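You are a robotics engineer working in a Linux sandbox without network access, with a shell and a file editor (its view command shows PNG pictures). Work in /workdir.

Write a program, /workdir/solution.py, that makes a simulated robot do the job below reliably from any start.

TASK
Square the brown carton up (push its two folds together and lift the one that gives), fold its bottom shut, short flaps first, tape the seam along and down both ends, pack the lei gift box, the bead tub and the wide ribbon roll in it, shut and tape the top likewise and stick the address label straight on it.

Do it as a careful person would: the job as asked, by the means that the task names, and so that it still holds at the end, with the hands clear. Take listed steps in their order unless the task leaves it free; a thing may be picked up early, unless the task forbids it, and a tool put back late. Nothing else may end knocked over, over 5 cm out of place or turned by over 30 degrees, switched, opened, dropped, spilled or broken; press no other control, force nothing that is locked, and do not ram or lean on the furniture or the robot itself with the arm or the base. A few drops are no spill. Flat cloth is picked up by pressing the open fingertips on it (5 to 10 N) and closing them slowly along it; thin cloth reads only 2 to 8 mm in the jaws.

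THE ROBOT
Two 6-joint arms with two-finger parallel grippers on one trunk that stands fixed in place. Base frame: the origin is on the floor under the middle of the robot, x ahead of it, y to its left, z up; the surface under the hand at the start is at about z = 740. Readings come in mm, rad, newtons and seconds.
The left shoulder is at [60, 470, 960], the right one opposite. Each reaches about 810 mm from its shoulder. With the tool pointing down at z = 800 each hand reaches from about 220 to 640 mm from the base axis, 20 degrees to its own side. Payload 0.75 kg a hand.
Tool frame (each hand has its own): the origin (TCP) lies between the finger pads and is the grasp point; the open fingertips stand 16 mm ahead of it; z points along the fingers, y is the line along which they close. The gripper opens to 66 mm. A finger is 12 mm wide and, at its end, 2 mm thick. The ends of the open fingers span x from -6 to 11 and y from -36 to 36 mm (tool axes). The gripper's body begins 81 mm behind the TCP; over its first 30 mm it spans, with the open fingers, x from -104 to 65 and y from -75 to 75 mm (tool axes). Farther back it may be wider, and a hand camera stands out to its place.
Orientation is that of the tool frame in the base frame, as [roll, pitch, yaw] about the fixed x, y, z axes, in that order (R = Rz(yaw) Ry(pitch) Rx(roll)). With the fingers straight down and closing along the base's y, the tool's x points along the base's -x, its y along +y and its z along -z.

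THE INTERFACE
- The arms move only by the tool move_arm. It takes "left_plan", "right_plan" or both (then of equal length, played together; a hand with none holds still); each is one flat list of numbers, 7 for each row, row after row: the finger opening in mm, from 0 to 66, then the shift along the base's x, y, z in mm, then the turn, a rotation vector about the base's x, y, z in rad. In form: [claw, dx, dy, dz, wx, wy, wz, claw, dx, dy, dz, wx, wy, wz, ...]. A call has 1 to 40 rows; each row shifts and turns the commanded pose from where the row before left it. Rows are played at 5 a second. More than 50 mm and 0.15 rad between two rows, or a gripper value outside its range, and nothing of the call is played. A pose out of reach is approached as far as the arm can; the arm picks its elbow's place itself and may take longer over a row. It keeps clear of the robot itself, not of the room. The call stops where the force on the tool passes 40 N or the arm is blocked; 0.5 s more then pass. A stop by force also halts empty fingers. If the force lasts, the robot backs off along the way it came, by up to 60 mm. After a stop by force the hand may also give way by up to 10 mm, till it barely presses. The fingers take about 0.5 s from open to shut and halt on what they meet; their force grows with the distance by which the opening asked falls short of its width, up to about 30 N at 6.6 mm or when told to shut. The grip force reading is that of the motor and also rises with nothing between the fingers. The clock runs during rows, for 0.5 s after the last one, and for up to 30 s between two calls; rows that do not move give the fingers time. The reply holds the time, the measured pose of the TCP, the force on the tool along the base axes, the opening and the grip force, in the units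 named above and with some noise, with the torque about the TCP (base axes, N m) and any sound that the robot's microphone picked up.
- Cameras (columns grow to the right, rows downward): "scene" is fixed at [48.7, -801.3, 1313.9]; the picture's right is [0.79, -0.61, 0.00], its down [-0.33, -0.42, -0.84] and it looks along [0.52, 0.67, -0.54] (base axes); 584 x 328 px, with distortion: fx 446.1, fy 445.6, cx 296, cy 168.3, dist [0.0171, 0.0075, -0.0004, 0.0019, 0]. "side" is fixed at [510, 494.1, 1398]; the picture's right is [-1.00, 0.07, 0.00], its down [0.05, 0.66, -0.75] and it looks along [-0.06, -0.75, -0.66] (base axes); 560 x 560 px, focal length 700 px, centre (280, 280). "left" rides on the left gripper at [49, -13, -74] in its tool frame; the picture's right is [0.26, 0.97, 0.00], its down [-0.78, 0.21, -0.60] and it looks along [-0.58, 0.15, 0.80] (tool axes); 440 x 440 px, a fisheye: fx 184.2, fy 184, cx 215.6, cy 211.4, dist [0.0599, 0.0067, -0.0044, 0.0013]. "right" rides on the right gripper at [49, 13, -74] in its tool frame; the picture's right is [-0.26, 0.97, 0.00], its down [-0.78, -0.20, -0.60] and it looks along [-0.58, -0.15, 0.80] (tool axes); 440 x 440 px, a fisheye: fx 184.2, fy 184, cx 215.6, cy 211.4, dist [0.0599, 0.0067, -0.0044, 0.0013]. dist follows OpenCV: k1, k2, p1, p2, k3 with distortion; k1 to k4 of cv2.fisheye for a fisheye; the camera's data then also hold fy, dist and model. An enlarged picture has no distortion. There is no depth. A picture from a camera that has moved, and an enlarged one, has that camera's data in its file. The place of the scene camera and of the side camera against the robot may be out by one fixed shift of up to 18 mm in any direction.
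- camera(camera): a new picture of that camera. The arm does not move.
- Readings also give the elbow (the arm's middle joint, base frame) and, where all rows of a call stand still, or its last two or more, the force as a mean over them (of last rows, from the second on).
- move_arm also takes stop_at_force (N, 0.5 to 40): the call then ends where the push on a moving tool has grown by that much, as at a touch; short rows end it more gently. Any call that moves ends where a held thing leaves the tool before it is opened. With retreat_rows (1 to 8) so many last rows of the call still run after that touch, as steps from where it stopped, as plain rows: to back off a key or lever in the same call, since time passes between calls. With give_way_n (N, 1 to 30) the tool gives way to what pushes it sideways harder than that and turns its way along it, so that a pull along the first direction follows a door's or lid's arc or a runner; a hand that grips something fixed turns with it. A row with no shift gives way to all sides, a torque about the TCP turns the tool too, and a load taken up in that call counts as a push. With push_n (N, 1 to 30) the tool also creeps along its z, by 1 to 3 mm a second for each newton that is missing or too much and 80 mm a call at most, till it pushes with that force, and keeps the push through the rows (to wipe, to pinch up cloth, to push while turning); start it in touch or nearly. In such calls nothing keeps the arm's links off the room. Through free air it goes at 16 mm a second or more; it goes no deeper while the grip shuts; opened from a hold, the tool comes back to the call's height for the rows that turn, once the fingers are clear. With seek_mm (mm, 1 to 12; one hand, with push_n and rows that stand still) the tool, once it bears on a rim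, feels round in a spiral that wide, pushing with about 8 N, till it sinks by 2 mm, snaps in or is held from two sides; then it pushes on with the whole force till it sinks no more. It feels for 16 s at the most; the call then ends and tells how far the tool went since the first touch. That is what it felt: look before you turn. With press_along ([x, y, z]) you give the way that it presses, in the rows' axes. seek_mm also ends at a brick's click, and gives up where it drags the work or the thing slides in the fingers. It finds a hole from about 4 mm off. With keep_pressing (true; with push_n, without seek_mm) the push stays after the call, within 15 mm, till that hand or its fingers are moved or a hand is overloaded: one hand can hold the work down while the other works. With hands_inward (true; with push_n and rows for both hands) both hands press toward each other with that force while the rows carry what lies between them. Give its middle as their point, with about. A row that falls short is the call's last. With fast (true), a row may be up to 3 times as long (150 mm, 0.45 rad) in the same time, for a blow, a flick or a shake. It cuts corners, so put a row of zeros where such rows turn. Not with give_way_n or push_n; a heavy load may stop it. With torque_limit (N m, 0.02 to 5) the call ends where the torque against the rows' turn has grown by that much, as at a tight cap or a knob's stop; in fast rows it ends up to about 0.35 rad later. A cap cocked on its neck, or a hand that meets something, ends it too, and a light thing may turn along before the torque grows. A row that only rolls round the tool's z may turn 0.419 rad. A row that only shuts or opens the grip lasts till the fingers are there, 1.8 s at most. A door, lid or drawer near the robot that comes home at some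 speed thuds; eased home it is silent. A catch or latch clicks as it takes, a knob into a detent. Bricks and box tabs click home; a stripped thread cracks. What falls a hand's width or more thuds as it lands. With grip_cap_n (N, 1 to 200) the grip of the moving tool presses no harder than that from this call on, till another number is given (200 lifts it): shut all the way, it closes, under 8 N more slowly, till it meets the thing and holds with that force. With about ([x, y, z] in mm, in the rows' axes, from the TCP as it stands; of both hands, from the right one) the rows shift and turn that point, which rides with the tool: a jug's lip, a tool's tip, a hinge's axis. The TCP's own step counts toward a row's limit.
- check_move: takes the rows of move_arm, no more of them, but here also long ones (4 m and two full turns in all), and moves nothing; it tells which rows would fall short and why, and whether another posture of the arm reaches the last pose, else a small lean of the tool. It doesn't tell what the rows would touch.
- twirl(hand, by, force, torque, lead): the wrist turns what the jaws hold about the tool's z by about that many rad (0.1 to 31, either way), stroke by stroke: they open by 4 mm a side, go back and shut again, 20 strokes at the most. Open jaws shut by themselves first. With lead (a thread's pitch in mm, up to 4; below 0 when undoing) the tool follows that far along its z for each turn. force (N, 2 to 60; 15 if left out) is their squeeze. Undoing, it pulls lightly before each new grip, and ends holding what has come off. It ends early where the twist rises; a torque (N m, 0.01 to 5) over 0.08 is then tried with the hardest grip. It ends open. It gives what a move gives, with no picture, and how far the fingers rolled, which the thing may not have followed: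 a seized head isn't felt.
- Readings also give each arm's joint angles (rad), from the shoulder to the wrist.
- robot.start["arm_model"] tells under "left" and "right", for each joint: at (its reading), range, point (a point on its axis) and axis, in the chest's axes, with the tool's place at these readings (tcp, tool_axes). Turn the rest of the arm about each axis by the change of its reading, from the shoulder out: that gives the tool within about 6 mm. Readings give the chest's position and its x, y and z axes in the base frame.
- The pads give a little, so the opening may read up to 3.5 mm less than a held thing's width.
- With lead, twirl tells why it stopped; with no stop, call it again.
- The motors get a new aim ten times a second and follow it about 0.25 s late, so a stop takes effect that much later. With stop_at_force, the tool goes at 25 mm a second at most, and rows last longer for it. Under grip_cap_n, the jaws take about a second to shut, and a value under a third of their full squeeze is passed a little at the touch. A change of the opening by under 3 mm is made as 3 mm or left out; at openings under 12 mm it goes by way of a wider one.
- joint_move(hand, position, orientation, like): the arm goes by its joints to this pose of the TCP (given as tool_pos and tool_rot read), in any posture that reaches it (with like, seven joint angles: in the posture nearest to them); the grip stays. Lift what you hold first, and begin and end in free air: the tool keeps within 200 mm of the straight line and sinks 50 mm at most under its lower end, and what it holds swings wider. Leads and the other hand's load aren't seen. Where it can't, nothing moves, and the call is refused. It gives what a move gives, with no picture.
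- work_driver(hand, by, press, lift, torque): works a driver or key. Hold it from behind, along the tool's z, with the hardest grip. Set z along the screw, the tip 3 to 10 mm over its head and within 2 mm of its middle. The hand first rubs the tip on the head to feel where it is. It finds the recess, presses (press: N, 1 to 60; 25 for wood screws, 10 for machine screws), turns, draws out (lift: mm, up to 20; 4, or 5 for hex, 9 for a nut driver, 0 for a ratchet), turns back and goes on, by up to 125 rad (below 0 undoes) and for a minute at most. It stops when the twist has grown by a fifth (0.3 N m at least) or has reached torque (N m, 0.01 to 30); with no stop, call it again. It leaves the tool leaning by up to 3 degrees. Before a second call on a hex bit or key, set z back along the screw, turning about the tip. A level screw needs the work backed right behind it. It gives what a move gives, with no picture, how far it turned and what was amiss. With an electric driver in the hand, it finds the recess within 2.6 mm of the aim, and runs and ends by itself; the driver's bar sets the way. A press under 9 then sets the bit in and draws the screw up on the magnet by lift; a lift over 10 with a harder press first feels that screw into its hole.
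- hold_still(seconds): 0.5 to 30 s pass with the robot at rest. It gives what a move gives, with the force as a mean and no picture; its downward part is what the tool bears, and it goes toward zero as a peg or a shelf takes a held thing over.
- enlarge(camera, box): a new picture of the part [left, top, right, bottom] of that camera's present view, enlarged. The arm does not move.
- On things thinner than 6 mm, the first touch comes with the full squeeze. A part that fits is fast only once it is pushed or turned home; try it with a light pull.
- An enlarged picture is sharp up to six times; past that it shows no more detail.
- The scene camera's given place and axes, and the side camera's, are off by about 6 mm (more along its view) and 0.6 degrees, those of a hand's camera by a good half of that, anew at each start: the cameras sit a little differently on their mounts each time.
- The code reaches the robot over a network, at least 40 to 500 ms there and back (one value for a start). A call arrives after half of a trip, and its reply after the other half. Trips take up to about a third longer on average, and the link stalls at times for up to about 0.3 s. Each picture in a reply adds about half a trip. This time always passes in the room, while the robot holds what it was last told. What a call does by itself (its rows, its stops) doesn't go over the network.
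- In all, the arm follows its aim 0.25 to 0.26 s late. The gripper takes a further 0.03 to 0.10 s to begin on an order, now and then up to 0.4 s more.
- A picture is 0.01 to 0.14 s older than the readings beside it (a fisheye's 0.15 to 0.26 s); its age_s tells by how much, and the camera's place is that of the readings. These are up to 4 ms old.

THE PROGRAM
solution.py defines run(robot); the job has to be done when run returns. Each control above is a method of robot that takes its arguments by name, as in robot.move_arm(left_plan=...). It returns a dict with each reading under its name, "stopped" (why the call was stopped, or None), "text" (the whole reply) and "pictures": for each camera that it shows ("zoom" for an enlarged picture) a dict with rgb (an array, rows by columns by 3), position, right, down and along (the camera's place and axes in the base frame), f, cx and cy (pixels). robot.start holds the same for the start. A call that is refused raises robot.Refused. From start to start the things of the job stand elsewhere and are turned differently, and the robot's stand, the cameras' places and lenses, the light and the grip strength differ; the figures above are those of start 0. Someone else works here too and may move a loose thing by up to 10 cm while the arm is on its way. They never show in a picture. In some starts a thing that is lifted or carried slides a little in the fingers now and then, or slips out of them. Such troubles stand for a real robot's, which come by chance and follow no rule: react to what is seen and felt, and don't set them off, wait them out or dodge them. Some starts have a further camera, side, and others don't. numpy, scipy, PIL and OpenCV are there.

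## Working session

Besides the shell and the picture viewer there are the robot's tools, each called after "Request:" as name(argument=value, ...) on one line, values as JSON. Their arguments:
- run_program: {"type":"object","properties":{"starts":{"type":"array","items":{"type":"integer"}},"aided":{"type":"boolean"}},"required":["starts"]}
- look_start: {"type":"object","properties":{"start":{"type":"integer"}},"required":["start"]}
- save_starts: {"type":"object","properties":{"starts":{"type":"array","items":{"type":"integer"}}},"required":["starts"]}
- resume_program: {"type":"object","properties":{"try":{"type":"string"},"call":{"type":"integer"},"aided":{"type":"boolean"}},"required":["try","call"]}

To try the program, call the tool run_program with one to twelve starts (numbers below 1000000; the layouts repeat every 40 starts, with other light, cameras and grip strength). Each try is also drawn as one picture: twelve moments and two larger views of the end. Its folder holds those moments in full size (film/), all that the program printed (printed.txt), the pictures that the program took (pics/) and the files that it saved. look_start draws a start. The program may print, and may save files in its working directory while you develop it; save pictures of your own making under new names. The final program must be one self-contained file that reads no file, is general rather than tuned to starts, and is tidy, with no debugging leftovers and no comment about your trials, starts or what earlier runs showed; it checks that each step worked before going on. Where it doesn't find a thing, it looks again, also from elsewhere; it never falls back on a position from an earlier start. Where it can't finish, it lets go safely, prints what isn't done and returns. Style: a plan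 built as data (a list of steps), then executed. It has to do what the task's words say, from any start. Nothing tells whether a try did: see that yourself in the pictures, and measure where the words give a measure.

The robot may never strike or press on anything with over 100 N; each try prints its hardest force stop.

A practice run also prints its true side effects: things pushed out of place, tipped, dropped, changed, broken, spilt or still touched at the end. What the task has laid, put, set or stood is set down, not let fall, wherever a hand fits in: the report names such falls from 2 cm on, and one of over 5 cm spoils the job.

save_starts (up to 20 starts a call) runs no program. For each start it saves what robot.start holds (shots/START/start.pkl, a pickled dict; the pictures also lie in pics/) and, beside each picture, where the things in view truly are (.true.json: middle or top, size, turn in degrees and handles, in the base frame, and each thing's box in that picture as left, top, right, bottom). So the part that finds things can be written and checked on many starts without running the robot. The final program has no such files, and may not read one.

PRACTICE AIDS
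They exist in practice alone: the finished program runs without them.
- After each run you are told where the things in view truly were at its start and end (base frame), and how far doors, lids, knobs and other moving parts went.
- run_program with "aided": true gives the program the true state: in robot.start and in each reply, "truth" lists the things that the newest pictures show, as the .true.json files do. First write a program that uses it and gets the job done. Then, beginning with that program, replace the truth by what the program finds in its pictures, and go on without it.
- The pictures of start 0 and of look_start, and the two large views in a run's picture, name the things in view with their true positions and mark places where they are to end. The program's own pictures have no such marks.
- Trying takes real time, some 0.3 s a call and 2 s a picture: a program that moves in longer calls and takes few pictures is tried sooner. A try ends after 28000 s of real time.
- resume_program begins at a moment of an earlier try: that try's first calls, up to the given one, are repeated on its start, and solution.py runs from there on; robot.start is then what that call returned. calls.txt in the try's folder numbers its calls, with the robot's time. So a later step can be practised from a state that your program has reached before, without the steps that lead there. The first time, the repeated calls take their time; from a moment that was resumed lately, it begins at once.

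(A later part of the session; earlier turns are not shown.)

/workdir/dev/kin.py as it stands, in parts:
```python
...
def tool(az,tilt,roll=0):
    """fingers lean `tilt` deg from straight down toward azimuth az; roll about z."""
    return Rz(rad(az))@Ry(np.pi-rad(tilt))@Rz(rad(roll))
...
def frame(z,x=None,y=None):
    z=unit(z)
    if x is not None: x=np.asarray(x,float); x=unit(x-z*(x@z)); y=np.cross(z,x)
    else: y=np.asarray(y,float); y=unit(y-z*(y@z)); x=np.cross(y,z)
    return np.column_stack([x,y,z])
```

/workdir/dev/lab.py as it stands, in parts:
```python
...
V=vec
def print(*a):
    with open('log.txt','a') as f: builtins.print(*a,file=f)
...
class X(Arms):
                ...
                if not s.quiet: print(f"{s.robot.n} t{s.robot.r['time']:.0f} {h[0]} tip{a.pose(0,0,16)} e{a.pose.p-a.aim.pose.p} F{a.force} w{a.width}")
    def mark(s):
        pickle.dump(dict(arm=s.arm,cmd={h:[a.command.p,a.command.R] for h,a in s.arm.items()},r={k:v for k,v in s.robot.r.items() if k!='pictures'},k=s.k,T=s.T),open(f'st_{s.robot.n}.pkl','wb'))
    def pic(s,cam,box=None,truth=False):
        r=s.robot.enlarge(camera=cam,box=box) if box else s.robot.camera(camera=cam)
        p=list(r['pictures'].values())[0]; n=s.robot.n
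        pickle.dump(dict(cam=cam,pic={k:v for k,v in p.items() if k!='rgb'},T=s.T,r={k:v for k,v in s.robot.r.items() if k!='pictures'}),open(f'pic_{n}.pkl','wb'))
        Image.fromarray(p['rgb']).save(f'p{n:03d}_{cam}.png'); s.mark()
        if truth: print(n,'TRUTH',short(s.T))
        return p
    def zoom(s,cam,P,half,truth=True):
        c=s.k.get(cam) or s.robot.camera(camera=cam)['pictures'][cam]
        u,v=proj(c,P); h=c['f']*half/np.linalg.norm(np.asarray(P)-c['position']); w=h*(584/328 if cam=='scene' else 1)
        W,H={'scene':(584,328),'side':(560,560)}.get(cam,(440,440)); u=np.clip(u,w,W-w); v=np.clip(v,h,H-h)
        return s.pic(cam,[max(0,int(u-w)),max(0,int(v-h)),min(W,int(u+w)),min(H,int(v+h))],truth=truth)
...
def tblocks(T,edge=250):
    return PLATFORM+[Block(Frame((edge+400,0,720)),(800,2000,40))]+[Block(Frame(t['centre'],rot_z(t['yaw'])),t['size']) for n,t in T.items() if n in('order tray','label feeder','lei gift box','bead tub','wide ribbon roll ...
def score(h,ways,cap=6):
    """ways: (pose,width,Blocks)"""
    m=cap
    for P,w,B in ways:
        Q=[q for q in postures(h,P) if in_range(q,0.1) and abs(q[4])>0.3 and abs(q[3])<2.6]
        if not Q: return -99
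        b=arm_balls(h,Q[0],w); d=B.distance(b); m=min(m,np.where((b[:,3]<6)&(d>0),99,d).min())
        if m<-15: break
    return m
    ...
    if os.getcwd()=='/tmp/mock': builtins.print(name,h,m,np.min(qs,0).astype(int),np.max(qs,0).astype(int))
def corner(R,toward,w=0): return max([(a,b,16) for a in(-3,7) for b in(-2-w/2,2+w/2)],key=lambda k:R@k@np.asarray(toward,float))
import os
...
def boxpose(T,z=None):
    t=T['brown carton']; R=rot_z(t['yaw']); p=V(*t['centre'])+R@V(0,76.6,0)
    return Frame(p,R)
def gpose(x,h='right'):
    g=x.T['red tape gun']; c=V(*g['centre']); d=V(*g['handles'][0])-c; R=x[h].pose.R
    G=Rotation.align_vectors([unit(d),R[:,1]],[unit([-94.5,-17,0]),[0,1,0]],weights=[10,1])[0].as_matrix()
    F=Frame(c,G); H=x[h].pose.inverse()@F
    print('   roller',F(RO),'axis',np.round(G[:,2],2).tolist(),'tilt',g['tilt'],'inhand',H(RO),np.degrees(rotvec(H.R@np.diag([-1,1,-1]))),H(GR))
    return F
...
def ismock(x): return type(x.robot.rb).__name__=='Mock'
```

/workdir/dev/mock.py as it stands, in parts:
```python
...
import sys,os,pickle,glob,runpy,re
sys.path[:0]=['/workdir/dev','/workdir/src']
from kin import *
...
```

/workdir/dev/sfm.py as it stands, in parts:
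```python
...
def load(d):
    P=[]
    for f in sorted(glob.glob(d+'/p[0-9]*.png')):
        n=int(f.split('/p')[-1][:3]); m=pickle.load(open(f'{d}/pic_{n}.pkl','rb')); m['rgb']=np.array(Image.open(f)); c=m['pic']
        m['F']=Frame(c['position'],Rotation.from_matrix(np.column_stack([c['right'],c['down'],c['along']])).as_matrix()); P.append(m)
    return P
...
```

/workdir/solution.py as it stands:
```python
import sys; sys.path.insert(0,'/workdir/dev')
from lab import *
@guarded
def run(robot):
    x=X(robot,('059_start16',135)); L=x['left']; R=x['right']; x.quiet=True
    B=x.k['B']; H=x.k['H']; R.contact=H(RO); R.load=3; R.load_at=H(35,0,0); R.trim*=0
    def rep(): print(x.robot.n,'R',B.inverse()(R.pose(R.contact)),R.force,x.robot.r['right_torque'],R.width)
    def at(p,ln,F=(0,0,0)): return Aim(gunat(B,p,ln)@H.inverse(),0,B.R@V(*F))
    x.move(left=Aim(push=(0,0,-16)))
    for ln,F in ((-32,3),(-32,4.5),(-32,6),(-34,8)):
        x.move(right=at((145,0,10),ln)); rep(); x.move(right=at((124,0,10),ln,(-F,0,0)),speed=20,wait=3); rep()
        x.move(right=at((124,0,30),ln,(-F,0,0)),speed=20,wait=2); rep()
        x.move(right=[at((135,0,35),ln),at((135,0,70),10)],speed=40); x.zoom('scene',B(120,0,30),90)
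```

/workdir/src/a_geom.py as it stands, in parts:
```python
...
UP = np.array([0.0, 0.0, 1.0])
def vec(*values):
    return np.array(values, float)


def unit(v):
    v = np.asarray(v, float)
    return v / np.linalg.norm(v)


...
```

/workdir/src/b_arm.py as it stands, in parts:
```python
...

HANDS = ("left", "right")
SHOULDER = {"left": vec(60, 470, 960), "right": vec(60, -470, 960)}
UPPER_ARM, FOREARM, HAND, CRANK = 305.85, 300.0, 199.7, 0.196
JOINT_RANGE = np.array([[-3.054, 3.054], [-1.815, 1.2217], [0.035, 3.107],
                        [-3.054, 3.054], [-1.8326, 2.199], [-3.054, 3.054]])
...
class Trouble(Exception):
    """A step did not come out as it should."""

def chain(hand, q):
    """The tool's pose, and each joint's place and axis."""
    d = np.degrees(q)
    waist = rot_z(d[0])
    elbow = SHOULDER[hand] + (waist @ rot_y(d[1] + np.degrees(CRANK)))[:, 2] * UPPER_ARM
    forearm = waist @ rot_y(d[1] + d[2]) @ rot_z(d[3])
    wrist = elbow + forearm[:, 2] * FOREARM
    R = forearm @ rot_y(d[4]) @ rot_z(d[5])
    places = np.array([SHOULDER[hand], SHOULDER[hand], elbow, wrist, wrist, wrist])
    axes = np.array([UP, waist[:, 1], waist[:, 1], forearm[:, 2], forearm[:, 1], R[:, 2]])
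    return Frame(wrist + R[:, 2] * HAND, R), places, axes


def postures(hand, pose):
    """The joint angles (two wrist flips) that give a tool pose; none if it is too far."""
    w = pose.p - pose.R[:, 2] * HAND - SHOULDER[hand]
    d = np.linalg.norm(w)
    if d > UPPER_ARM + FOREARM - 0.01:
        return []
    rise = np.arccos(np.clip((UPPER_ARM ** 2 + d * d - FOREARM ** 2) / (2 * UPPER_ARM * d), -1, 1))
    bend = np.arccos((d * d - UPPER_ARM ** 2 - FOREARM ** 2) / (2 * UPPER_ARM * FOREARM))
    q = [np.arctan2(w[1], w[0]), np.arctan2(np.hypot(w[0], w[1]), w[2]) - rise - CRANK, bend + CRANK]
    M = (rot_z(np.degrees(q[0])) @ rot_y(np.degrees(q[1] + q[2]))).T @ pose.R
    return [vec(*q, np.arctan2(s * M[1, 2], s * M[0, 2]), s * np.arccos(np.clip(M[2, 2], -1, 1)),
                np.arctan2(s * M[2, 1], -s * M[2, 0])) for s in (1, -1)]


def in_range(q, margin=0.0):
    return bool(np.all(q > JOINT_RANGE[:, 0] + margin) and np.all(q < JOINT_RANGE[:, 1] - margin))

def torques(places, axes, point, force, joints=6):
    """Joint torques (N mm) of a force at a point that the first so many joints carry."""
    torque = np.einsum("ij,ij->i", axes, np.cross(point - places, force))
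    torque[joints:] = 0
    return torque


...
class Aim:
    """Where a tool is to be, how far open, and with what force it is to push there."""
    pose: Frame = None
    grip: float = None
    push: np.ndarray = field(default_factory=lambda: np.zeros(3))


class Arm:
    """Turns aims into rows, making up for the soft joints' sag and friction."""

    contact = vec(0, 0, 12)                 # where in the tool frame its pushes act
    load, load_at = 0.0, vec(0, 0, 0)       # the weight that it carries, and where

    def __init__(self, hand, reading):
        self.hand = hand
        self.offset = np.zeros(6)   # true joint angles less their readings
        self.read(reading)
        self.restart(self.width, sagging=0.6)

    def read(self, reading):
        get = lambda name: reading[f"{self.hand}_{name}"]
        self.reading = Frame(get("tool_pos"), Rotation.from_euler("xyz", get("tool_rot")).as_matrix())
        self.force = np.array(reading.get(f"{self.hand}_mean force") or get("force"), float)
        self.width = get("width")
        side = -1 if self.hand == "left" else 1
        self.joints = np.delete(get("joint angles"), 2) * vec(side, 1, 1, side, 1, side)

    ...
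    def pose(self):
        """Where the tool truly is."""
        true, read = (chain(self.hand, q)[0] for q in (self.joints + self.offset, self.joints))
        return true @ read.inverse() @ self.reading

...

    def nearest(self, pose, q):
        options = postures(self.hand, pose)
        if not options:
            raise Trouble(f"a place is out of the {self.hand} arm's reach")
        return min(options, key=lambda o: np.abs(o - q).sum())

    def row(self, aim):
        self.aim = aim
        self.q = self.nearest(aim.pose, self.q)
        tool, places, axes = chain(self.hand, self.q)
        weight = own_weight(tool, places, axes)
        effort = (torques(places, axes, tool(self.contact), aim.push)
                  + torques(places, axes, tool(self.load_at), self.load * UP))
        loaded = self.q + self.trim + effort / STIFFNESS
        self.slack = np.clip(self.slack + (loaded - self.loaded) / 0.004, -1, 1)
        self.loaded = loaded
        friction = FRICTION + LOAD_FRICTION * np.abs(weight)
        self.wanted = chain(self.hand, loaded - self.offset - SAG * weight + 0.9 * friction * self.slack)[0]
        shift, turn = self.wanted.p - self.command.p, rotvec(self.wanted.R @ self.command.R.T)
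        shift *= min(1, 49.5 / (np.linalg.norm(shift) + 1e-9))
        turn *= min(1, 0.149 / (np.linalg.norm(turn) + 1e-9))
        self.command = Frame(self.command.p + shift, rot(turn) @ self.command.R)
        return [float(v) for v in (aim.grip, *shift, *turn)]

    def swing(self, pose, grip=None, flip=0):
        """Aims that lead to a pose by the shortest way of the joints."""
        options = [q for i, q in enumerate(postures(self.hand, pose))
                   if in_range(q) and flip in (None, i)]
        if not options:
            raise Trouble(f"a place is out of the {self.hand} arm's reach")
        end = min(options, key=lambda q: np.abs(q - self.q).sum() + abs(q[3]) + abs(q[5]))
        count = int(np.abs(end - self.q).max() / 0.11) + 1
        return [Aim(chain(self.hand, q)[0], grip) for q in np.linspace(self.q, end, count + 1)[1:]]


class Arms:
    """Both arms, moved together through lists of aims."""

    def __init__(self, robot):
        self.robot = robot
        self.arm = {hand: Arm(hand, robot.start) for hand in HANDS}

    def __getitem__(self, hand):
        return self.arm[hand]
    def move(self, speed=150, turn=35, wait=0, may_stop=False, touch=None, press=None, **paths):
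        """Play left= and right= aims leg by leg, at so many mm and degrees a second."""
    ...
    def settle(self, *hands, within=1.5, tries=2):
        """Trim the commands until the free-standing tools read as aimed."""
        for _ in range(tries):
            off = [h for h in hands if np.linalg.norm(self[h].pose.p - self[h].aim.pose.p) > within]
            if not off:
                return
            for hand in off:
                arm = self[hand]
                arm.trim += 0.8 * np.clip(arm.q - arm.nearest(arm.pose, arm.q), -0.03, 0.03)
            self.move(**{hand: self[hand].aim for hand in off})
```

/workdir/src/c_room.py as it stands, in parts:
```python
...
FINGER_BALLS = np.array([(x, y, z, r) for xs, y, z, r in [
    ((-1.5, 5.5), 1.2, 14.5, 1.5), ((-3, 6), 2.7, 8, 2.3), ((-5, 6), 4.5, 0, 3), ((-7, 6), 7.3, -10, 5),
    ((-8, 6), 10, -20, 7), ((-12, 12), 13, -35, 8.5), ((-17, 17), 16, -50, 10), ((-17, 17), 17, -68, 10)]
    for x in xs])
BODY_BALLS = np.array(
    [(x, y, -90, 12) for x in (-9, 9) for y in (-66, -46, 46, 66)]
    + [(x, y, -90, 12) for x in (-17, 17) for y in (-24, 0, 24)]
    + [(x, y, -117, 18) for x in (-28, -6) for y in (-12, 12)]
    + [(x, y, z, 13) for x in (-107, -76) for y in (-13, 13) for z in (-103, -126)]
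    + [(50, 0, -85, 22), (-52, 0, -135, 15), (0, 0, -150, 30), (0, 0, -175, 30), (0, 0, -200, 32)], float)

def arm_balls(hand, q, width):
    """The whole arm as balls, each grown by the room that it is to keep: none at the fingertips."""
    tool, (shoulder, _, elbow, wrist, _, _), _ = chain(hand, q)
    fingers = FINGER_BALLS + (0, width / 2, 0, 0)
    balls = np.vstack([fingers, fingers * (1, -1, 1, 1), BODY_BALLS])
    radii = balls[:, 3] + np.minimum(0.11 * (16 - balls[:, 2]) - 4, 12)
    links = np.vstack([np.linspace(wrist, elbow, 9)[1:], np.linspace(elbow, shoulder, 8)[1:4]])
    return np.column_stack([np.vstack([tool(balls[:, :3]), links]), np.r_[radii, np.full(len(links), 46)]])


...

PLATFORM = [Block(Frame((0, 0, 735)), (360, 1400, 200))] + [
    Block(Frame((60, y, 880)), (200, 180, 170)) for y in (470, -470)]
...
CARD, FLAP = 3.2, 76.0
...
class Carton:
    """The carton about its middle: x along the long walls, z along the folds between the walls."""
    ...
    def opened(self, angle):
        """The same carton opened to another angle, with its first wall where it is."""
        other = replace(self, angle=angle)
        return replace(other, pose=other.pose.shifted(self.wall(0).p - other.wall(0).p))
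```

```bash
cd /workdir
mkdir -p old && cp src/*.py old/ && python3 - <<'E'
s=open('src/a_geom.py').read()
a=s.index('def unit(v)'); 
s=s[:a]+'''def length(v):
    return np.linalg.norm(v, axis=-1)


def unit(v):
    return np.asarray(v, float) / length(v)[..., None]


def points(x, y, z):
    return np.stack(np.broadcast_arrays(x, y, z), -1).astype(float)


def rot(rotvec):
    return Rotation.from_rotvec(rotvec).as_matrix()


def rotvec(matrix):
    return Rotation.from_matrix(matrix).as_rotvec()


def axis_turn(degrees, i, j):
    angle = np.radians(degrees)
    R = np.zeros(np.shape(angle) + (3, 3)) + np.eye(3)
    R[..., i, i] = R[..., j, j] = np.cos(angle)
    R[..., j, i], R[..., i, j] = np.sin(angle), -np.sin(angle)
    return R


def rot_x(degrees):
    return axis_turn(degrees, 1, 2)


def rot_y(degrees):
    return axis_turn(degrees, 2, 0)


def rot_z(degrees):
    return axis_turn(degrees, 0, 1)


def lean(heading, tilt, roll=0):
    """Tool axes for fingers that lean from straight down toward a heading (degrees)."""
    return rot_z(heading) @ rot_y(180 - tilt) @ rot_z(roll)


def aimed(along, closing):
    """Tool axes for fingers that point along one direction and close about along another."""
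    z = unit(along)
    x = unit(np.cross(closing, z))
    return np.stack(np.broadcast_arrays(x, np.cross(z, x), z), -1)


def bearing(v):
    return np.degrees(np.arctan2(v[..., 1], v[..., 0]))


def wrap(degrees, period=360):
    return (degrees + period / 2) % period - period / 2


def grid(*ranges):
    """All combinations of the values, as one row for each range."""
    return np.array(np.meshgrid(*ranges, indexing="ij"), float).reshape(len(ranges), -1)


class Frame:
    """A rigid pose, or an array of them; calling it maps its own coordinates into the outer frame."""

    def __init__(self, p=(0, 0, 0), R=np.eye(3)):
        self.p, self.R = np.array(p, float), np.array(R, float)

    def __call__(self, *point):
        return self.p + self.way(*point)

    def way(self, *direction):
        direction = np.asarray(direction[0], float) if len(direction) == 1 else points(*direction)
        return direction @ self.R.T if self.R.ndim == 2 else (self.R @ direction[..., None])[..., 0]

    def __matmul__(self, other):
        return Frame(self(other.p), self.R @ other.R)

    def inverse(self):
        back = Frame(R=np.swapaxes(self.R, -1, -2))
        return Frame(-back.way(self.p), back.R)

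    def shifted(self, shift):
        return Frame(self.p + shift, self.R)

    def toward(self, other, part):
        turn = rot(part * rotvec(other.R @ self.R.T))
        return Frame(self.p + part * (other.p - self.p), turn @ self.R)

    @property
    def yaw(self):
        return bearing(self.R[..., 0])


def placed(own_point, at, R):
    """The pose with these axes that has its own point at a place."""
    return Frame(at - Frame(R=R).way(own_point), R)
'''
open('src/a_geom.py','w').write(s)

s=open('src/b_arm.py').read()
a=s.index('def chain'); b=s.index('def torques')
s=s[:a]+'''def chain(hand, q):
    """The tool's pose, and each joint's place and axis."""
    d = np.moveaxis(np.degrees(q), -1, 0)
    waist = rot_z(d[0])
    elbow = SHOULDER[hand] + (waist @ rot_y(d[1] + np.degrees(CRANK)))[..., 2] * UPPER_ARM
    forearm = waist @ rot_y(d[1] + d[2]) @ rot_z(d[3])
    wrist = elbow + forearm[..., 2] * FOREARM
    R = forearm @ rot_y(d[4]) @ rot_z(d[5])
    places = np.broadcast_arrays(SHOULDER[hand], SHOULDER[hand], elbow, wrist, wrist, wrist)
    axes = np.broadcast_arrays(UP, waist[..., 1], waist[..., 1], forearm[..., 2], forearm[..., 1], R[..., 2])
    return Frame(wrist + R[..., 2] * HAND, R), np.array(places), np.array(axes)


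def posture(hand, pose):
    """The joint angles that give a tool pose, and how much reach is left there."""
    w = pose(0, 0, -HAND) - SHOULDER[hand]
    spare = UPPER_ARM + FOREARM - length(w)
    d = np.clip(length(w), 10, UPPER_ARM + FOREARM - 0.01)
    rise = np.arccos((UPPER_ARM ** 2 + d * d - FOREARM ** 2) / (2 * UPPER_ARM * d))
    bend = np.arccos((d * d - UPPER_ARM ** 2 - FOREARM ** 2) / (2 * UPPER_ARM * FOREARM))
    q = [np.radians(bearing(w)), np.arctan2(length(w[..., :2]), w[..., 2]) - rise - CRANK, bend + CRANK]
    M = rot_y(-np.degrees(q[1] + q[2])) @ rot_z(-np.degrees(q[0])) @ pose.R
    q += [np.arctan2(M[..., 1, 2], M[..., 0, 2]), np.arccos(np.clip(M[..., 2, 2], -1, 1)),
          np.arctan2(M[..., 2, 1], -M[..., 2, 0])]
    return np.stack(q, -1), spare


'''+s[b:]
a=s.index('    def nearest'); b=s.index('    def row')
s=s[:a]+s[b:]
s=s.replace('''        self.q = self.nearest(aim.pose, self.q)
''','''        self.q, spare = posture(self.hand, aim.pose)
        if spare < 0:
            raise Trouble(f"a place is out of the {self.hand} arm's reach")
''')
a=s.index('    def swing'); b=s.index('class Arms')
s=s[:a].rstrip()+'\n\n\n'+s[b:]
s=s.replace("arm.nearest(arm.pose, arm.q)","posture(hand, arm.pose)[0]")
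s=s.replace('''    push: np.ndarray = field(default_factory=lambda: np.zeros(3))
''','''    push: np.ndarray = field(default_factory=lambda: np.zeros(3))
    carton: object = None   # the carton as it will be by then, where the move changes it
''')
s=s.replace('''    load, load_at = 0.0, vec(0, 0, 0)       # the weight that it carries, and where
''','''    load, load_at = 0.0, vec(0, 0, 0)       # the weight that it carries, and where
    cargo = np.zeros((0, 4))                # what it carries, as balls in the tool frame
''')
open('src/b_arm.py','w').write(s)
E
grep -n "def row" -A22 src/b_arm.py
```

```text
115:    def row(self, aim):
116-        self.aim = aim
117-        self.q, spare = posture(self.hand, aim.pose)
118-        if spare < 0:
119-            raise Trouble(f"a place is out of the {self.hand} arm's reach")
120-        tool, places, axes = chain(self.hand, self.q)
121-        weight = own_weight(tool, places, axes)
122-        effort = (torques(places, axes, tool(self.contact), aim.push)
123-                  + torques(places, axes, tool(self.load_at), self.load * UP))
124-        loaded = self.q + self.trim + effort / STIFFNESS
125-        self.slack = np.clip(self.slack + (loaded - self.loaded) / 0.004, -1, 1)
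126-        self.loaded = loaded
127-        friction = FRICTION + LOAD_FRICTION * np.abs(weight)
128-        self.wanted = chain(self.hand, loaded - self.offset - SAG * weight + 0.9 * friction * self.slack)[0]
129-        shift, turn = self.wanted.p - self.command.p, rotvec(self.wanted.R @ self.command.R.T)
130-        shift *= min(1, 49.5 / (np.linalg.norm(shift) + 1e-9))
131-        turn *= min(1, 0.149 / (np.linalg.norm(turn) + 1e-9))
132-        self.command = Frame(self.command.p + shift, rot(turn) @ self.command.R)
133-        return [float(v) for v in (aim.grip, *shift, *turn)]
134-
135-
136-class Arms:
137-    """Both arms, moved together through lists of aims."""
```

```bash
cd /workdir && cat runs/055_start16/solution.py | tail -n +5; sed -n 5,22p runs/056_start16/solution.py; tail -n +15 runs/047_start16/solution.py; tail -n +5 runs/050_start16/solution.py
```

```text
    x=X(robot,('054_start16',69)); L=x['left']; R=x['right']; x.quiet=True
    TB=tblocks(pickle.load(open('/workdir/runs/044_start16/pic_4.pkl','rb'))['T'])
    def look(): print('L',L.pose.p-L.aim.pose.p,L.force,'R',R.pose.p-R.aim.pose.p,R.force); x.zoom('side',(440,-90,880),260)
    k=lying((480,-87),-92,86); ax=k.pose.R[:,0]; TIP=(2,0,16)
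    def clamp(k,a,out=0,F=0):
        r={}
        for h,i in (('left',3),('right',1)):
            W=k.wall(i); n=k.pose.R[:,0]*(1 if i==3 else -1); z=n*np.cos(np.radians(a))-k.pose.R[:,1]*np.sin(np.radians(a))
            r[h]=Aim(tipat(W(0,-1.6,0)-n*(out+2),aimed(z,k.pose.R[:,2]*(-1 if i==3 else 1)),TIP),60,n*F)
        return r
    up=lambda z: replace(k,pose=k.pose.shifted(z*UP))
    x.move(**clamp(up(25),30,0,3),speed=30); look(); x.robot.hold_still(seconds=3); look()
    x.move(**clamp(k,30,0,3),speed=30); x.move(**clamp(k,30,8)); look()
    x.move(**clamp(up(20),0,8)); x.move(**clamp(up(20),0),speed=20); x.move(**clamp(up(20),0,0,3)); look()
    x.move(**clamp(up(45),0,0,3),speed=30); look(); x.move(**clamp(up(45),0,0,5),wait=3); look(); x.move(**clamp(up(45),0,0,8),wait=3); look()
    x=X(robot,('055_start16',86)); L=x['left']; R=x['right']; x.quiet=True
    TB=tblocks(pickle.load(open('/workdir/runs/044_start16/pic_4.pkl','rb'))['T'])
    def look(): print('L',L.pose.p-L.aim.pose.p,L.force,'R',R.pose.p-R.aim.pose.p,R.force); x.zoom('side',(430,-110,880),220)
    k=lying((482,-92),-92,90); ax=k.pose.R[:,0]; TIP=(2,0,16); SIDES=(('left',3),('right',1))
    def clamp(k,a=0,out=0,F=0):
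        r={}
        for h,i in SIDES:
            W=k.wall(i); n=k.pose.R[:,0]*(1 if i==3 else -1); z=n*np.cos(np.radians(a))-k.pose.R[:,1]*np.sin(np.radians(a))
            r[h]=Aim(tipat(W(0,-1.6,0)-n*(out+5*abs(np.sin(np.radians(a))))+25*k.pose.R[:,1],aimed(z,k.pose.R[:,2]*(-1 if i==3 else 1)),TIP),60,n*F)
        return r
    ks=[replace(k,pose=Frame(V(482-62*u,-92-30*u,z),rot(-ax*np.pi/2*u)@k.pose.R)) for u,z in [(u,905) for u in np.linspace(0,1,10)]+[(1,880),(1,867)]]
    P=[clamp(kk,0,0,7) for kk in ks]
    for h in HANDS: chk('turn',h,[p[h] for p in P],[Blocks(TB+kk.blocks()) for kk in ks],60)
    x.move(**{h:[p[h] for p in P[:-1]] for h in HANDS},speed=80,turn=30); look()
    x.move(**P[-1],speed=30); k=ks[-1]; x.move(**clamp(k)); x.move(**clamp(k,0,25),speed=50); look(); x.k['k']=k; print([k.wall(i).p for i in range(4)])
    def short(a,F=0,r=38):
        o={}
        for h,i in SIDES:
    h=5
    for k in range(4):
        x.move(left=tipat(C(S,-18,z0+h),RL,K),speed=20); x.settle('left',within=1,tries=2)
        x.move(left=Aim(tipat(C(S,5,z0+h),RL,K),push=1.5*v),speed=15)
        p=L.pose(K)
        x.move(left=Aim(tipat((p[0],p[1],z0),RL,K),push=(1.5,0,-4)),speed=15)
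        d=L.pose(K)[2]-z0; print('h',h,'d',d,C.inverse()(L.pose(K)))
        x.pic('left',[180,140,260,220])
        if 1.2<d<5: break
        h+=2 if d<=1.2 else -2
        x.move(left=tipat((p[0]-5,p[1],z0+d+4),RL,K),speed=20)
    RR=lean(90,48,90); N=(0,25*np.sign(-RR[2,1]),16); z0=zr; x.k.update(z0=z0)
    def look(): x.zoom('side',C(185,100,800),260)
    def arc(a,F=(0,2,0),t=22,r=140):
        c,s=np.cos(np.radians(a)),np.sin(np.radians(a))
        return Aim(tipat(C(215+r*c+3*s,t,z0+3+r*s-3*c),RR,N),push=F)
    x.move(left=Aim(push=(1,0,-12)),right=R.aim.pose.shifted(80*UP)); x.quiet=True
    x.move(right=R.swing(tipat(C(382,22,800),RR,N),50)); x.move(right=tipat(C(382,22,z0+9),RR,N),speed=60); x.quiet=False
    x.move(right=[Aim(tipat(C(s,22,z0),RR,N),push=(0,1.5,-2)) for s in(382,356)],speed=15); x.pic('right')
    x.move(right=[arc(a) for a in (5,10,15,20)],speed=25); look()
    if x.ang("left wall")<8: return
    x.move(right=[arc(a) for a in range(25,51,5)],speed=40); look()
    x=X(robot,('048_start16',27)); L=x['left']; R=x['right']; x.quiet=True
    C=Frame((479,-87,0),rot_z(-92))@Frame((-110,-127,0)); u,v=C.R[:,0],C.R[:,1]; K=(7,0,16)
    RR=lean(90,48,90); N=(0,25*np.sign(-RR[2,1]),16); z0=741; RL=lean(-20,52,60); K=min([(a,b,16) for a in(-3,7) for b in(-2,2)],key=lambda k:(RL@k)[2])
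    def look(): print('L',L.pose(K),L.force,'R',R.pose.p-R.aim.pose.p,R.force); x.zoom('side',C(150,100,800),260)
    def arc(a,F=(0,0,0),t=22,r=140):
        c,s=np.cos(np.radians(a)),np.sin(np.radians(a))
        return Aim(tipat(C(217+r*c+3*s,t,z0+3+r*s-3*c),RR,N),push=F)
    x.move(left=[L.aim.pose.shifted(V(-4,0,8)),tipat(C(110,0,753),RL,K),tipat(C(110,12,748),RL,K)],speed=60)
    x.move(left=Aim(tipat(C(110,12,743),RL,K),push=(0,0,-14)),speed=20); look()
    for top in (90,122):
        x.move(right=[arc(a,(0,2,0),r=133) for a in np.linspace(15 if top==90 else 45,top,16)],speed=50); look()
        x.move(right=[arc(a,r=133) for a in np.linspace(top,top-45,8)],speed=50); look()
        x.robot.hold_still(seconds=20); look()
```

```bash
cd /workdir && python3 - <<'E'
s=open('src/c_room.py').read()
a=s.index('def arm_balls'); b=s.index('PLATFORM =')
s=s[:a]+'''def arm_balls(hand, q, width, cargo=np.zeros((0, 4)), grown=True):
    """The whole arm as balls, each grown by the room that it is to keep: none at the fingertips."""
    tool, (shoulder, _, elbow, wrist, _, _), _ = chain(hand, q)
    fingers = FINGER_BALLS + (0, width / 2, 0, 0)
    balls = np.vstack([fingers, fingers * (1, -1, 1, 1), BODY_BALLS])
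    balls[:, 3] += grown * np.minimum(0.11 * (16 - balls[:, 2]) - 4, 12)
    balls = np.vstack([balls, cargo])
    links = np.concatenate([np.linspace(wrist, elbow, 9)[1:], np.linspace(elbow, shoulder, 8)[1:4]])
    centres = np.concatenate([tool.p[..., None, :] + balls[:, :3] @ np.swapaxes(tool.R, -1, -2),
                              np.moveaxis(links, 0, -2)], -2)
    radii = np.r_[balls[:, 3], np.full(len(links), 46)]
    return np.concatenate([centres, np.broadcast_to(radii[:, None], centres[..., :1].shape)], -1)


@dataclass
class Block:
    """A box: the pose of its middle, and its size."""
    pose: Frame
    size: tuple

    def distance(self, at):
        beyond = np.abs((at - self.pose.p) @ self.pose.R) - np.asarray(self.size) / 2
        x, y, z = np.moveaxis(beyond, -1, 0)
        outside = np.sqrt(np.maximum(x, 0) ** 2 + np.maximum(y, 0) ** 2 + np.maximum(z, 0) ** 2)
        return outside + np.minimum(np.maximum(np.maximum(x, y), z), 0)


def distances(balls, blocks, others=None):
    """How far each ball is from the nearest block or other ball."""
    flat = balls.reshape(-1, 4)
    nearest = np.min([block.distance(flat[:, :3]) for block in blocks], 0)
    if others is not None:
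        nearest = np.minimum(nearest, (cdist(flat[:, :3], others[:, :3]) - others[:, 3]).min(1) + 6)
    return (nearest - flat[:, 3]).reshape(balls.shape[:-1])


TABLE_Z = 740.0
'''+s[b:]
s+='''

# ---------------------------------------------------------------- choosing postures and ways


class Room:
    """What stands round the arms, and the choice of postures and ways that keep clear of it."""

    ENOUGH = vec(25, 12, 12, 12)   # spare reach (mm), wrist bend and joint travel (degrees), room (mm)

    def __init__(self, arms):
        self.arms = arms
        self.things = {"robot": PLATFORM, "table": [Block(Frame((600, 0, TABLE_Z - 20)), (800, 2000, 40))]}
        self.carton = None

    def blocks(self, carton=None, without=()):
        carton = carton or self.carton
        things = dict(self.things, carton=carton.blocks() if carton else [])
        return [block for name, blocks in things.items() if name not in without for block in blocks]

    def balls(self, hand, aim=None):
        arm = self.arms[hand]
        aim = aim or arm.aim
        return arm_balls(hand, posture(hand, aim.pose)[0], max(aim.grip, arm.holds), arm.cargo)

    def choose(self, hand, path, options, cost=0, beside=None, without=(), least=0):
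        """The option (a column) for which path(*option), a list of aims, is easiest to follow.

        With beside, the other hand follows those aims meanwhile; if it is empty, that hand is left out.
        """
        arm, other = self.arms[hand], OTHER[hand]
        aims = path(*options)
        count = options.shape[1]
        beside = [self.arms[other].aim] if beside is None else beside
        others = [self.balls(other, beside[min(i, len(beside) - 1)]) if beside else None
                  for i in range(len(aims))]
        solved = [posture(hand, aim.pose) for aim in aims]
        q = np.array([np.broadcast_to(q, (count, 6)) for q, _ in solved])
        reach = np.min([np.broadcast_to(spare, count) for _, spare in solved], 0) - 5
        travel = np.degrees(np.minimum(q - JOINT_RANGE[:, 0], JOINT_RANGE[:, 1] - q).min((0, 2))) - 6
        travel -= 99 * (np.abs(np.diff(q, axis=0)).max((0, 2), initial=0) > 2)
        margins = np.column_stack([reach, np.degrees(q[..., 4].min(0)) - 16, travel, np.full(count, 99)])
        blocks = [self.blocks(aim.carton, without) for aim in aims]

        def merit():
            ease = np.minimum(margins / self.ENOUGH, 1)
            return (2 * ease - ease ** 2).sum(1) - cost - 9 * (margins.min(1) < least)

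        hope = merit()
        order = np.argsort(-hope)
        for first in range(0, count, 64):
            some = order[first:first + 64]
            for i, aim in enumerate(aims):
                balls = arm_balls(hand, q[i, some], max(aim.grip, arm.holds), arm.cargo)
                room = distances(balls, blocks[i], others[i])
                room = np.where((balls[..., 3] < 6) & (room > 0), 99, room).min(1)
                margins[some, 3] = np.minimum(margins[some, 3], room)
            seen = order[:first + 64]
            best = seen[merit()[seen].argmax()]
            if len(seen) == count or merit()[best] >= hope[order[len(seen)]]:
                break
        self.margins = margins[best]
        if margins[best].min() < least:
            raise Trouble(f"the {hand} arm has no room for a move")
        return options[:, best]

    def way(self, hand, aim, others):
        """Postures that lead to an aim through free air."""
        arm, blocks, random = self.arms[hand], self.blocks(), np.random.default_rng(0)
        start, end = arm.q, posture(hand, aim.pose)[0]

        def room(q):
            balls = arm_balls(hand, q, max(aim.grip, arm.holds), arm.cargo)
            balls[..., 3] = np.maximum(balls[..., 3], 8)
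            return distances(balls, blocks, others).min(-1)

        part = np.linspace(0, 1, 31)
        needed = np.minimum(10, np.minimum(room(start) - 2 + 40 * part, room(end) - 2 + 40 * (1 - part)))
        for spread in (0, 0.12, 0.25, 0.25, 0.4, 0.4, 0.6, 0.6, 0.6, 0.9, 0.9):
            count = 24 if spread else 1
            bump = (random.normal(size=(count, 1, 6)) - (0, 0.7, 0, 0, 0, 0)) * spread
            vias = start + (end - start) * (random.random((count, 2, 1)) + [[0], [1]]) / 2 + bump
            vias = np.clip(vias, np.maximum(JOINT_RANGE[:, 0] + 0.15, (-2, -2, 0.5, -3, 0.3, -3)),
                           JOINT_RANGE[:, 1] - 0.15) if spread else vias
            for via in vias[np.argsort(length(bump[:, 0]))]:
                corners = np.vstack([start, via, end])
                along = np.r_[0, np.cumsum(np.abs(np.diff(corners, axis=0) * (2, 2, 2, 1, 1, 1)).max(1) + 1e-6)]
                at = lambda parts: np.column_stack([np.interp(parts * along[-1], along, c) for c in corners.T])
                if np.all(room(at(part)) >= needed):
                    return at(np.linspace(0, 1, int(along[-1] / 0.11) + 2)[1:])
        raise Trouble(f"the {hand} arm finds no free way")

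    def travel(self, **aims):
        """Bring the hands to their aims, together where their ways lie apart."""
        aims = {hand: Aim(aim.pose, aim.grip) for hand, aim in aims.items()}
        ways, sweeps = {}, {}
        for hand in sorted(aims, key=lambda h: -distances(self.balls(h, aims[h]), PLATFORM,
                                                           self.balls(OTHER[h])).min()):
            arm, other = self.arms[hand], OTHER[hand]
            qs = self.way(hand, aims[hand], self.balls(other, aims[other] if other in ways else None))
            ways[hand] = [Aim(chain(hand, q)[0], aims[hand].grip) for q in qs]
            sweeps[hand] = arm_balls(hand, np.vstack([arm.q, qs[::-2]]), 66, arm.cargo).reshape(-1, 4)
        if len(ways) == 2 and distances(sweeps["left"], PLATFORM, sweeps["right"]).min() < 5:
            for hand, way in ways.items():
                self.arms.move(**{hand: way}, speed=240, turn=42)
        else:
            self.arms.move(**ways, speed=240, turn=42)
'''
open('src/c_room.py','w').write(s)
s=open('src/b_arm.py').read()
s=s.replace('''HANDS = ("left", "right")
''','''HANDS = ("left", "right")
OTHER = dict(zip(HANDS, HANDS[::-1]))
''')
s=s.replace('''    cargo = np.zeros((0, 4))                # what it carries, as balls in the tool frame
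''','''    cargo, holds = np.zeros((0, 4)), 0.0    # that thing as balls in the tool frame, and its width
''')
open('src/b_arm.py','w').write(s)
E
python3 -c "
import sys; sys.path.insert(0,'src')
from c_room import *
q=vec(.3,.2,1.2,.4,1.,-.5); P=chain('left',q)[0]; print(posture('left',P)); Q=np.array([q,q*.9]); print(posture('left',chain('left',Q)[0])[0], arm_balls('left',Q,10).shape, arm_balls('left',q,10).shape)
"; python3 - <<'E'
import pickle
T=pickle.load(open('/workdir/runs/067_start16/pic_180.pkl','rb'))['T']
for n in ('brown carton','brown carton inside','address label','red tape gun','bead tub','lei gift box','brown carton left wall'):
    print(T.get(n))
E
```

```text
(array([ 0.3,  0.2,  1.2,  0.4,  1. , -0.5]), np.float64(74.7411281767645))
[[ 0.3   0.2   1.2   0.4   1.   -0.5 ]
 [ 0.27  0.18  1.08  0.36  0.9  -0.45]] (2, 74, 4) (74, 4)
{'name': 'brown carton', 'centre': [337.0, -119.0, 866.0], 'size': [220.0, 101.0, 4.0], 'yaw': -101.0, 'tilt': 90, 'foot_top_z': [816.0, 917.0]}
{'name': 'brown carton inside', 'top': [412.0, -134.0, 911.0], 'size': [208.0, 138.0], 'yaw': -101.0}
{'name': 'address label', 'centre': [626.0, 151.0, 815.0], 'size': [76.0, 114.0, 0.0], 'yaw': -99.0, 'tilt': 0, 'foot_top_z': [814.0, 816.0]}
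{'name': 'red tape gun', 'centre': [429.0, -42.0, 1090.0], 'size': [307.0, 125.0, 58.0], 'yaw': 173.0, 'tilt': 87, 'foot_top_z': [935.0, 1245.0], 'handles': [[437.0, -25.0, 1183.0]]}
{'name': 'bead tub', 'centre': [427.0, 246.0, 767.0], 'size': [48.0, 48.0, 46.0], 'yaw': -99.0, 'tilt': 0, 'foot_top_z': [744.0, 790.0]}
{'name': 'lei gift box', 'centre': [495.0, 193.0, 763.0], 'size': [125.0, 52.0, 38.0], 'yaw': -97.0, 'tilt': 0, 'foot_top_z': [744.0, 782.0]}
{'name': 'brown carton left wall', 'centre': [434.0, -25.0, 866.0], 'moves': 'turns', 'axis': [0.0, 0.0, 1.0], 'pivot': [507.0, -42.0, 866.0], 'now': 89.5, 'shut_open': [90.0, 0.0]}
```

```bash
cd /workdir && cat >> src/c_room.py <<'E'
E
python3 - <<'E'
s=open('/workdir/src/c_room.py').read()
s=s.replace('''        return replace(other, pose=other.pose.shifted(self.wall(0).p - other.wall(0).p))
''','''        return replace(other, pose=other.pose.shifted(self.wall(0).p - other.wall(0).p))

    def set_down(self, pose, height=0):
        """The same carton in another pose, raised or sunk till it stands so high above the table."""
        lowest = min(block.corners()[:, 2].min() for block in replace(self, pose=pose).blocks())
        return replace(self, pose=pose.shifted((TABLE_Z + height - lowest) * UP))

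    def renamed(self):
        """The same carton, with its axes turned so that its ends change names."""
        swap = lambda flaps: tuple(flaps[i] for i in (2, 1, 0, 3))
        return Carton(self.pose @ Frame(R=rot_x(180)), 180 - self.angle, swap(self.lower), swap(self.upper))


# ---------------------------------------------------------------- the tape gun
# Its axes, as it lies: x from the handle to the nose, y the way that the tape trails, z up.

GUN_GRIP, GUN_ROLL, ROLLER = vec(-43, -17, -4), vec(35.5, 8.5, -1), vec(141.5, -50.5, -1)
ROLLER_RADIUS, GUN_WEIGHT, HANDLE_WIDTH = 12.0, 3.0, 21.8
GUN_BALLS = np.array([(x, -17, 0, 22) for x in (-140, -115, -90, -65)]
                     + [(*(GUN_ROLL + rot_z(a)[:, 0] * 28), 34) for a in range(0, 360, 60)]
                     + [(*(ROLLER + (0, 0, z)), 5) for z in (-22, 22)])


def gun_blocks(pose):
    return [Block(pose @ Frame(middle), size) for middle, size in (
        ((-88, -17, -6), (130, 22, 45)), (GUN_ROLL, (100, 100, 56)), (ROLLER - (20, -10, 0), (64, 44, 56)))]
''')
s=s.replace('''    def distance(self, at):''','''    def corners(self):
        return self.pose(grid((-1, 1), (-1, 1), (-1, 1)).T * self.size / 2)

    def distance(self, at):''')
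open('/workdir/src/c_room.py','w').write(s)
E
cat > src/f_job.py <<'E'
from c_room import *

# ---------------------------------------------------------------- the job

TIP = vec(2, 0, 16)                       # the middle of the fingers' ends, in the tool frame
END, SIDE, TOP = 113.2, 78.2, 52.5        # the shut carton's outer faces, from its middle


def touching(at, R, way, grip=0):
    """The tool pose whose foremost fingertip edge along a way lies on the surface through a point."""
    reach = np.abs(way @ R) @ vec(5, 2 + grip / 2, 0)
    return placed(TIP, at - np.multiply.outer(reach, way), R)


def moved(aim, shift, grip=None):
    """The same aim at another place, with no push."""
    return Aim(aim.pose.shifted(shift), aim.grip if grip is None else grip, carton=aim.carton)


class Job:
    def __init__(self, arms, room, eyes):
        self.arms, self.room, self.eyes = arms, room, eyes

    @property
    def carton(self):
        return self.room.carton

    # ------------------------------------------------------------ carrying the carton

    def carry_plan(self, x, y, yaw, turn=0):
        start, grip = self.carton, 30 if abs(turn) > 90 else 56
        stages = [start]
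        for part in np.linspace(0, 1, 3 + abs(turn) // 15):
            R = rot_z(part * wrap(yaw - start.pose.yaw)) @ start.pose.R @ rot_x(part * turn)
            pose = Frame(start.pose.p + part * (vec(x, y, 0) - start.pose.p), R)
            stages.append(replace(start, angle=90).set_down(pose, 22))
        stages.append(stages[-1].set_down(stages[-1].pose))

        def path(hand, across, along, roll, tip):
            def on(carton, off=0, force=0):
                inward = carton.pose.way(1 if hand == "left" else -1, 0, 0)
                wall = carton.wall(3 if hand == "left" else 1)
                at = wall(0, -CARD / 2, 0) + carton.pose.way(0, across, along) - off * inward
                R = aimed(inward, carton.pose.R[:, 2]) @ rot_z(roll) @ rot_y(tip)
                return Aim(touching(at, R, inward), grip, force * inward, carton)
            return [on(start, 28)] + [on(carton, 0, 7) for carton in stages] + [on(stages[-1], 28)]

        options = grid((-40, -20, 0, 20, 40), range(-32, 33, 8), range(0, 360, 30), (-8, 0, 8))
        across, along, roll, tip = options
        spread = np.abs([np.sin(np.radians(roll)), np.cos(np.radians(roll))]) * grip / 2
        fits = (abs(across) + spread[0] < 64) & (abs(along) + spread[1] <= 47)
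        if abs(start.angle - 90) > 3:
            fits &= spread[0] < 1
        paths = {}
        for hand in HANDS:
            cost = abs(across) / 400 + abs(along) / 400 + abs(tip) / 80
            best = self.room.choose(hand, lambda *o: path(hand, *o), options[:, fits], cost[fits], beside=[],
                                    least=-9)
            fits &= (across == best[0]) & (along == best[1])
            paths[hand] = path(hand, *best)
        return paths

    def carry(self, x, y, yaw, turn=0):
        """Clamp the carton's ends between both hands and set it down elsewhere, turned about its length."""
        paths = self.carry_plan(x, y, yaw, turn)
        legs = lambda pick: {hand: pick(path) for hand, path in paths.items()}
        self.room.travel(**legs(lambda path: path[0]))
        self.arms.settle(*HANDS)
        self.arms.move(**legs(lambda path: [moved(path[1], 0), path[1]]), speed=30, wait=1)
        self.arms.move(**legs(lambda path: path[2:-2]), speed=80, turn=30)
        self.arms.move(**legs(lambda path: [path[-2], moved(path[-2], 0), path[-1]]), speed=35)
        self.room.carton = paths["left"][-1].carton

    # ------------------------------------------------------------ taping

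    def take_gun(self):
        right, gun = self.arms["right"], self.gun_home
        grasp = Aim(Frame(gun(GUN_GRIP), lean(gun.yaw, 0)), 56)
        self.room.travel(right=moved(grasp, 55 * UP))
        self.arms.settle("right")
        self.arms.move(right=grasp, speed=60)
        self.arms.move(right=Aim(grip=0), wait=4)
        self.room.things.pop("gun", None)
        self.hold_gun(placed(GUN_GRIP, vec(-12, 0, 3), rot_y(34) @ np.diag([-1, 1, -1])))
        self.arms.move(right=moved(grasp, 190 * UP, 0), speed=70)

    def hold_gun(self, in_hand):
        right, self.gun_in_hand = self.arms["right"], in_hand
        right.contact, right.load, right.load_at = in_hand(ROLLER), GUN_WEIGHT, in_hand(GUN_ROLL)
        right.cargo, right.holds = np.column_stack([in_hand(GUN_BALLS[:, :3]), GUN_BALLS[:, 3]]), HANDLE_WIDTH

    def return_gun(self):
        right = self.arms["right"]
        down = Aim(self.gun_home @ self.gun_in_hand.inverse(), 0)
        self.room.travel(right=moved(down, 40 * UP))
        self.arms.move(right=down, speed=40)
        right.empty()
        self.arms.move(right=[Aim(), Aim(grip=60), Aim(), Aim(), Aim(), moved(down, 70 * UP, 60)])
        self.room.things["gun"] = gun_blocks(self.gun_home)

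    def rolling(self, x, z, slant, push=(0, 0)):
        """The aim that has the roller over the seam, with the handle slanting the way that it goes."""
        box = self.carton.pose
        R = box.R @ rot_y(-slant) @ np.array([[0, 1, 0], [0, 0, -1], [-1, 0, 0]])
        return Aim(placed(ROLLER, box(x, 0, z), R) @ self.gun_in_hand.inverse(), 0, box.way(push[0], 0, push[1]))

    def tape_run(self, force=6.0):
        wall, top = END + ROLLER_RADIUS, TOP + ROLLER_RADIUS

        def corner(end, angle, slant):
            out, up = end * np.cos(np.radians(angle)), np.sin(np.radians(angle))
            return self.rolling(end * (END - 4) + 16 * out, TOP - 4 + 16 * up, slant, (-force * out, -force * up))

        up = [self.rolling(wall, TOP - 36, -50, (-force, 0)), corner(1, 0, -50), corner(1, 30, -40),
              corner(1, 60, -20), corner(1, 90, 0)]
        first = [self.rolling(x, top, 0, (-1, -force)) for x in (80, 50)]
        second = [self.rolling(x, top, 15, (-1, -force)) for x in (0, -50)]
        down = [corner(-1, 90, 30), corner(-1, 60, 45), corner(-1, 30, 60), corner(-1, 0, 68),
                self.rolling(-wall, TOP - 55, 68, (force, -1))]
        return up, first, second, down

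    def press_top(self, places, beside, across):
        """A left-hand aim that presses on the carton's top, clear of the other hand's aims."""
        box = self.carton.pose

        def path(x, y, heading, tilt, roll):
            aim = Aim(touching(box(x, y, TOP), lean(box.yaw + heading, tilt, roll), -UP), 66 if across else 40,
                      -15 * UP, replace(self.carton, upper=(90,) * 4))
            return [moved(aim, 65 * UP if across else 25 * UP)] + [aim] * len(beside)

        options = grid(*places, range(-20, 21, 10) if across else range(-90, 1, 15), range(0, 51, 10), (0, 180))
        cost = abs(options[2]) / 100 * across + options[3] / 200
        return path(*self.room.choose("left", path, options, cost, [beside[0]] + beside, least=-9))[:2]
E
python3 - <<'E'
s=open('/workdir/src/b_arm.py').read()
s=s.replace('''    def read(self, reading):''','''    def empty(self):
        self.contact, self.load, self.cargo, self.holds = Arm.contact, Arm.load, Arm.cargo, Arm.holds

    def read(self, reading):''')
open('/workdir/src/b_arm.py','w').write(s)
s=open('/workdir/dev/lab.py').read()
s=s.replace('from c_room import *','from f_job import *')
a=s.index('def score'); b=s.index('def corner')
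s=s[:a]+s[b:]
s+='''
_choose=Room.choose
def choose(self,hand,path,options,*a,**k):
    import time; t=time.time()
    try: o=_choose(self,hand,path,options,*a,**k); return o
    except Trouble: o=None; raise
    finally: say('choose',sys._getframe(1).f_code.co_name,hand,o,self.margins,'%.1fs'%(time.time()-t))
Room.choose=choose
def say(*a):
    print(*a)
    if os.getcwd()=='/tmp/mock': builtins.print(*a)
def job(x,st=16):
    sys.path.insert(0,'/workdir/dev'); from lay import things
    room=Room(x); T=things(st)
    if st==16: T.update(pickle.load(open('/workdir/runs/044_start16/pic_4.pkl','rb'))['T'])
    room.things['stuff']=tblocks(T)[4:]
    j=Job(x,room,None); j.__dict__.update(x.k.get('job',{})); room.carton=x.k.get('carton'); x.job=j
    if 'things' in x.k: room.things=x.k['things']
    return j
'''
s=s.replace('''    def mark(s):
''','''    def mark(s):
        if hasattr(s,'job'): s.k.update(job={k:v for k,v in s.job.__dict__.items() if k not in('arms','room','eyes')},carton=s.job.room.carton,things=s.job.room.things)
''')
open('/workdir/dev/lab.py','w').write(s)
E
cat > solution.py <<'E'
import sys; sys.path.insert(0,'/workdir/dev')
from lab import *
@guarded
def run(robot):
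    x=X(robot,('067_start16',180)); L=x['left']; R=x['right']; x.quiet=True
    j=job(x); j.room.carton=Carton(boxpose(x.T),90,(90,)*4); j.gun_home=x.k['gun'].shifted(V(0,170,0)); j.hold_gun(x.k['H'])
    def look(): x.zoom('side',(430,-150,850),260)
    x.move(left=L.aim.pose.shifted(V(0,20,60)),right=R.aim.pose.shifted(V(0,-100,20)))
    j.return_gun(); x.pic('right'); say(j.gun_home.p,j.gun_home.yaw,x.T.get('red tape gun'))
    j.carry(400,-150,-58); look()
    if not ismock(x): j.room.carton=replace(j.carton,pose=boxpose(x.T))
    say(j.carton.pose.p,j.carton.pose.yaw)
    j.take_gun(); x.pic('scene')
    up,first,second,down=j.tape_run()
    h=j.press_top(((-60,-30,0,30,60),(50,)),up+first+second+down,False)
    j.room.travel(left=h[0],right=j.rolling(165,20,-50)); x.move(left=[moved(h[1],0),h[1]],speed=40); x.settle('right'); x.pic('scene',truth=True)
    if not ismock(x): j.hold_gun(R.pose.inverse()@gpose(x))
    look()
E
python3 dev/mock.py 16
```

```text
call 184 right {'limit[5]'} [   2.   24.  137. -169.   19.  175.]
call 185 right {'sing', 'jump'} [   2.    8.  137. -107.    4.  113.]
[ 496. -447.  769.] -2.0 {'name': 'red tape gun', 'centre': [429.0, -42.0, 1090.0], 'size': [307.0, 125.0, 58.0], 'yaw': 173.0, 'tilt': 87, 'foot_top_z': [935.0, 1245.0], 'handles': [[437.0, -25.0, 1183.0]]}
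choose carry_plan left [ 20.  16. 180.   8.] [45.5 44.3 -0.2 13.3] 0.0s
choose carry_plan right [20. 16. 30. -8.] [71.9 63.4  7.2 17.3] 0.0s
call 187 right {'sing'} [ -3.  31. 135. 105.  84. -46.]
[ 400.  -150.   866.5] -57.99999999999999
choose press_top left [-60.  50. -45.  50. 180.] [43.3 41.1 19.6 11.8] 0.1s
mock ok
```

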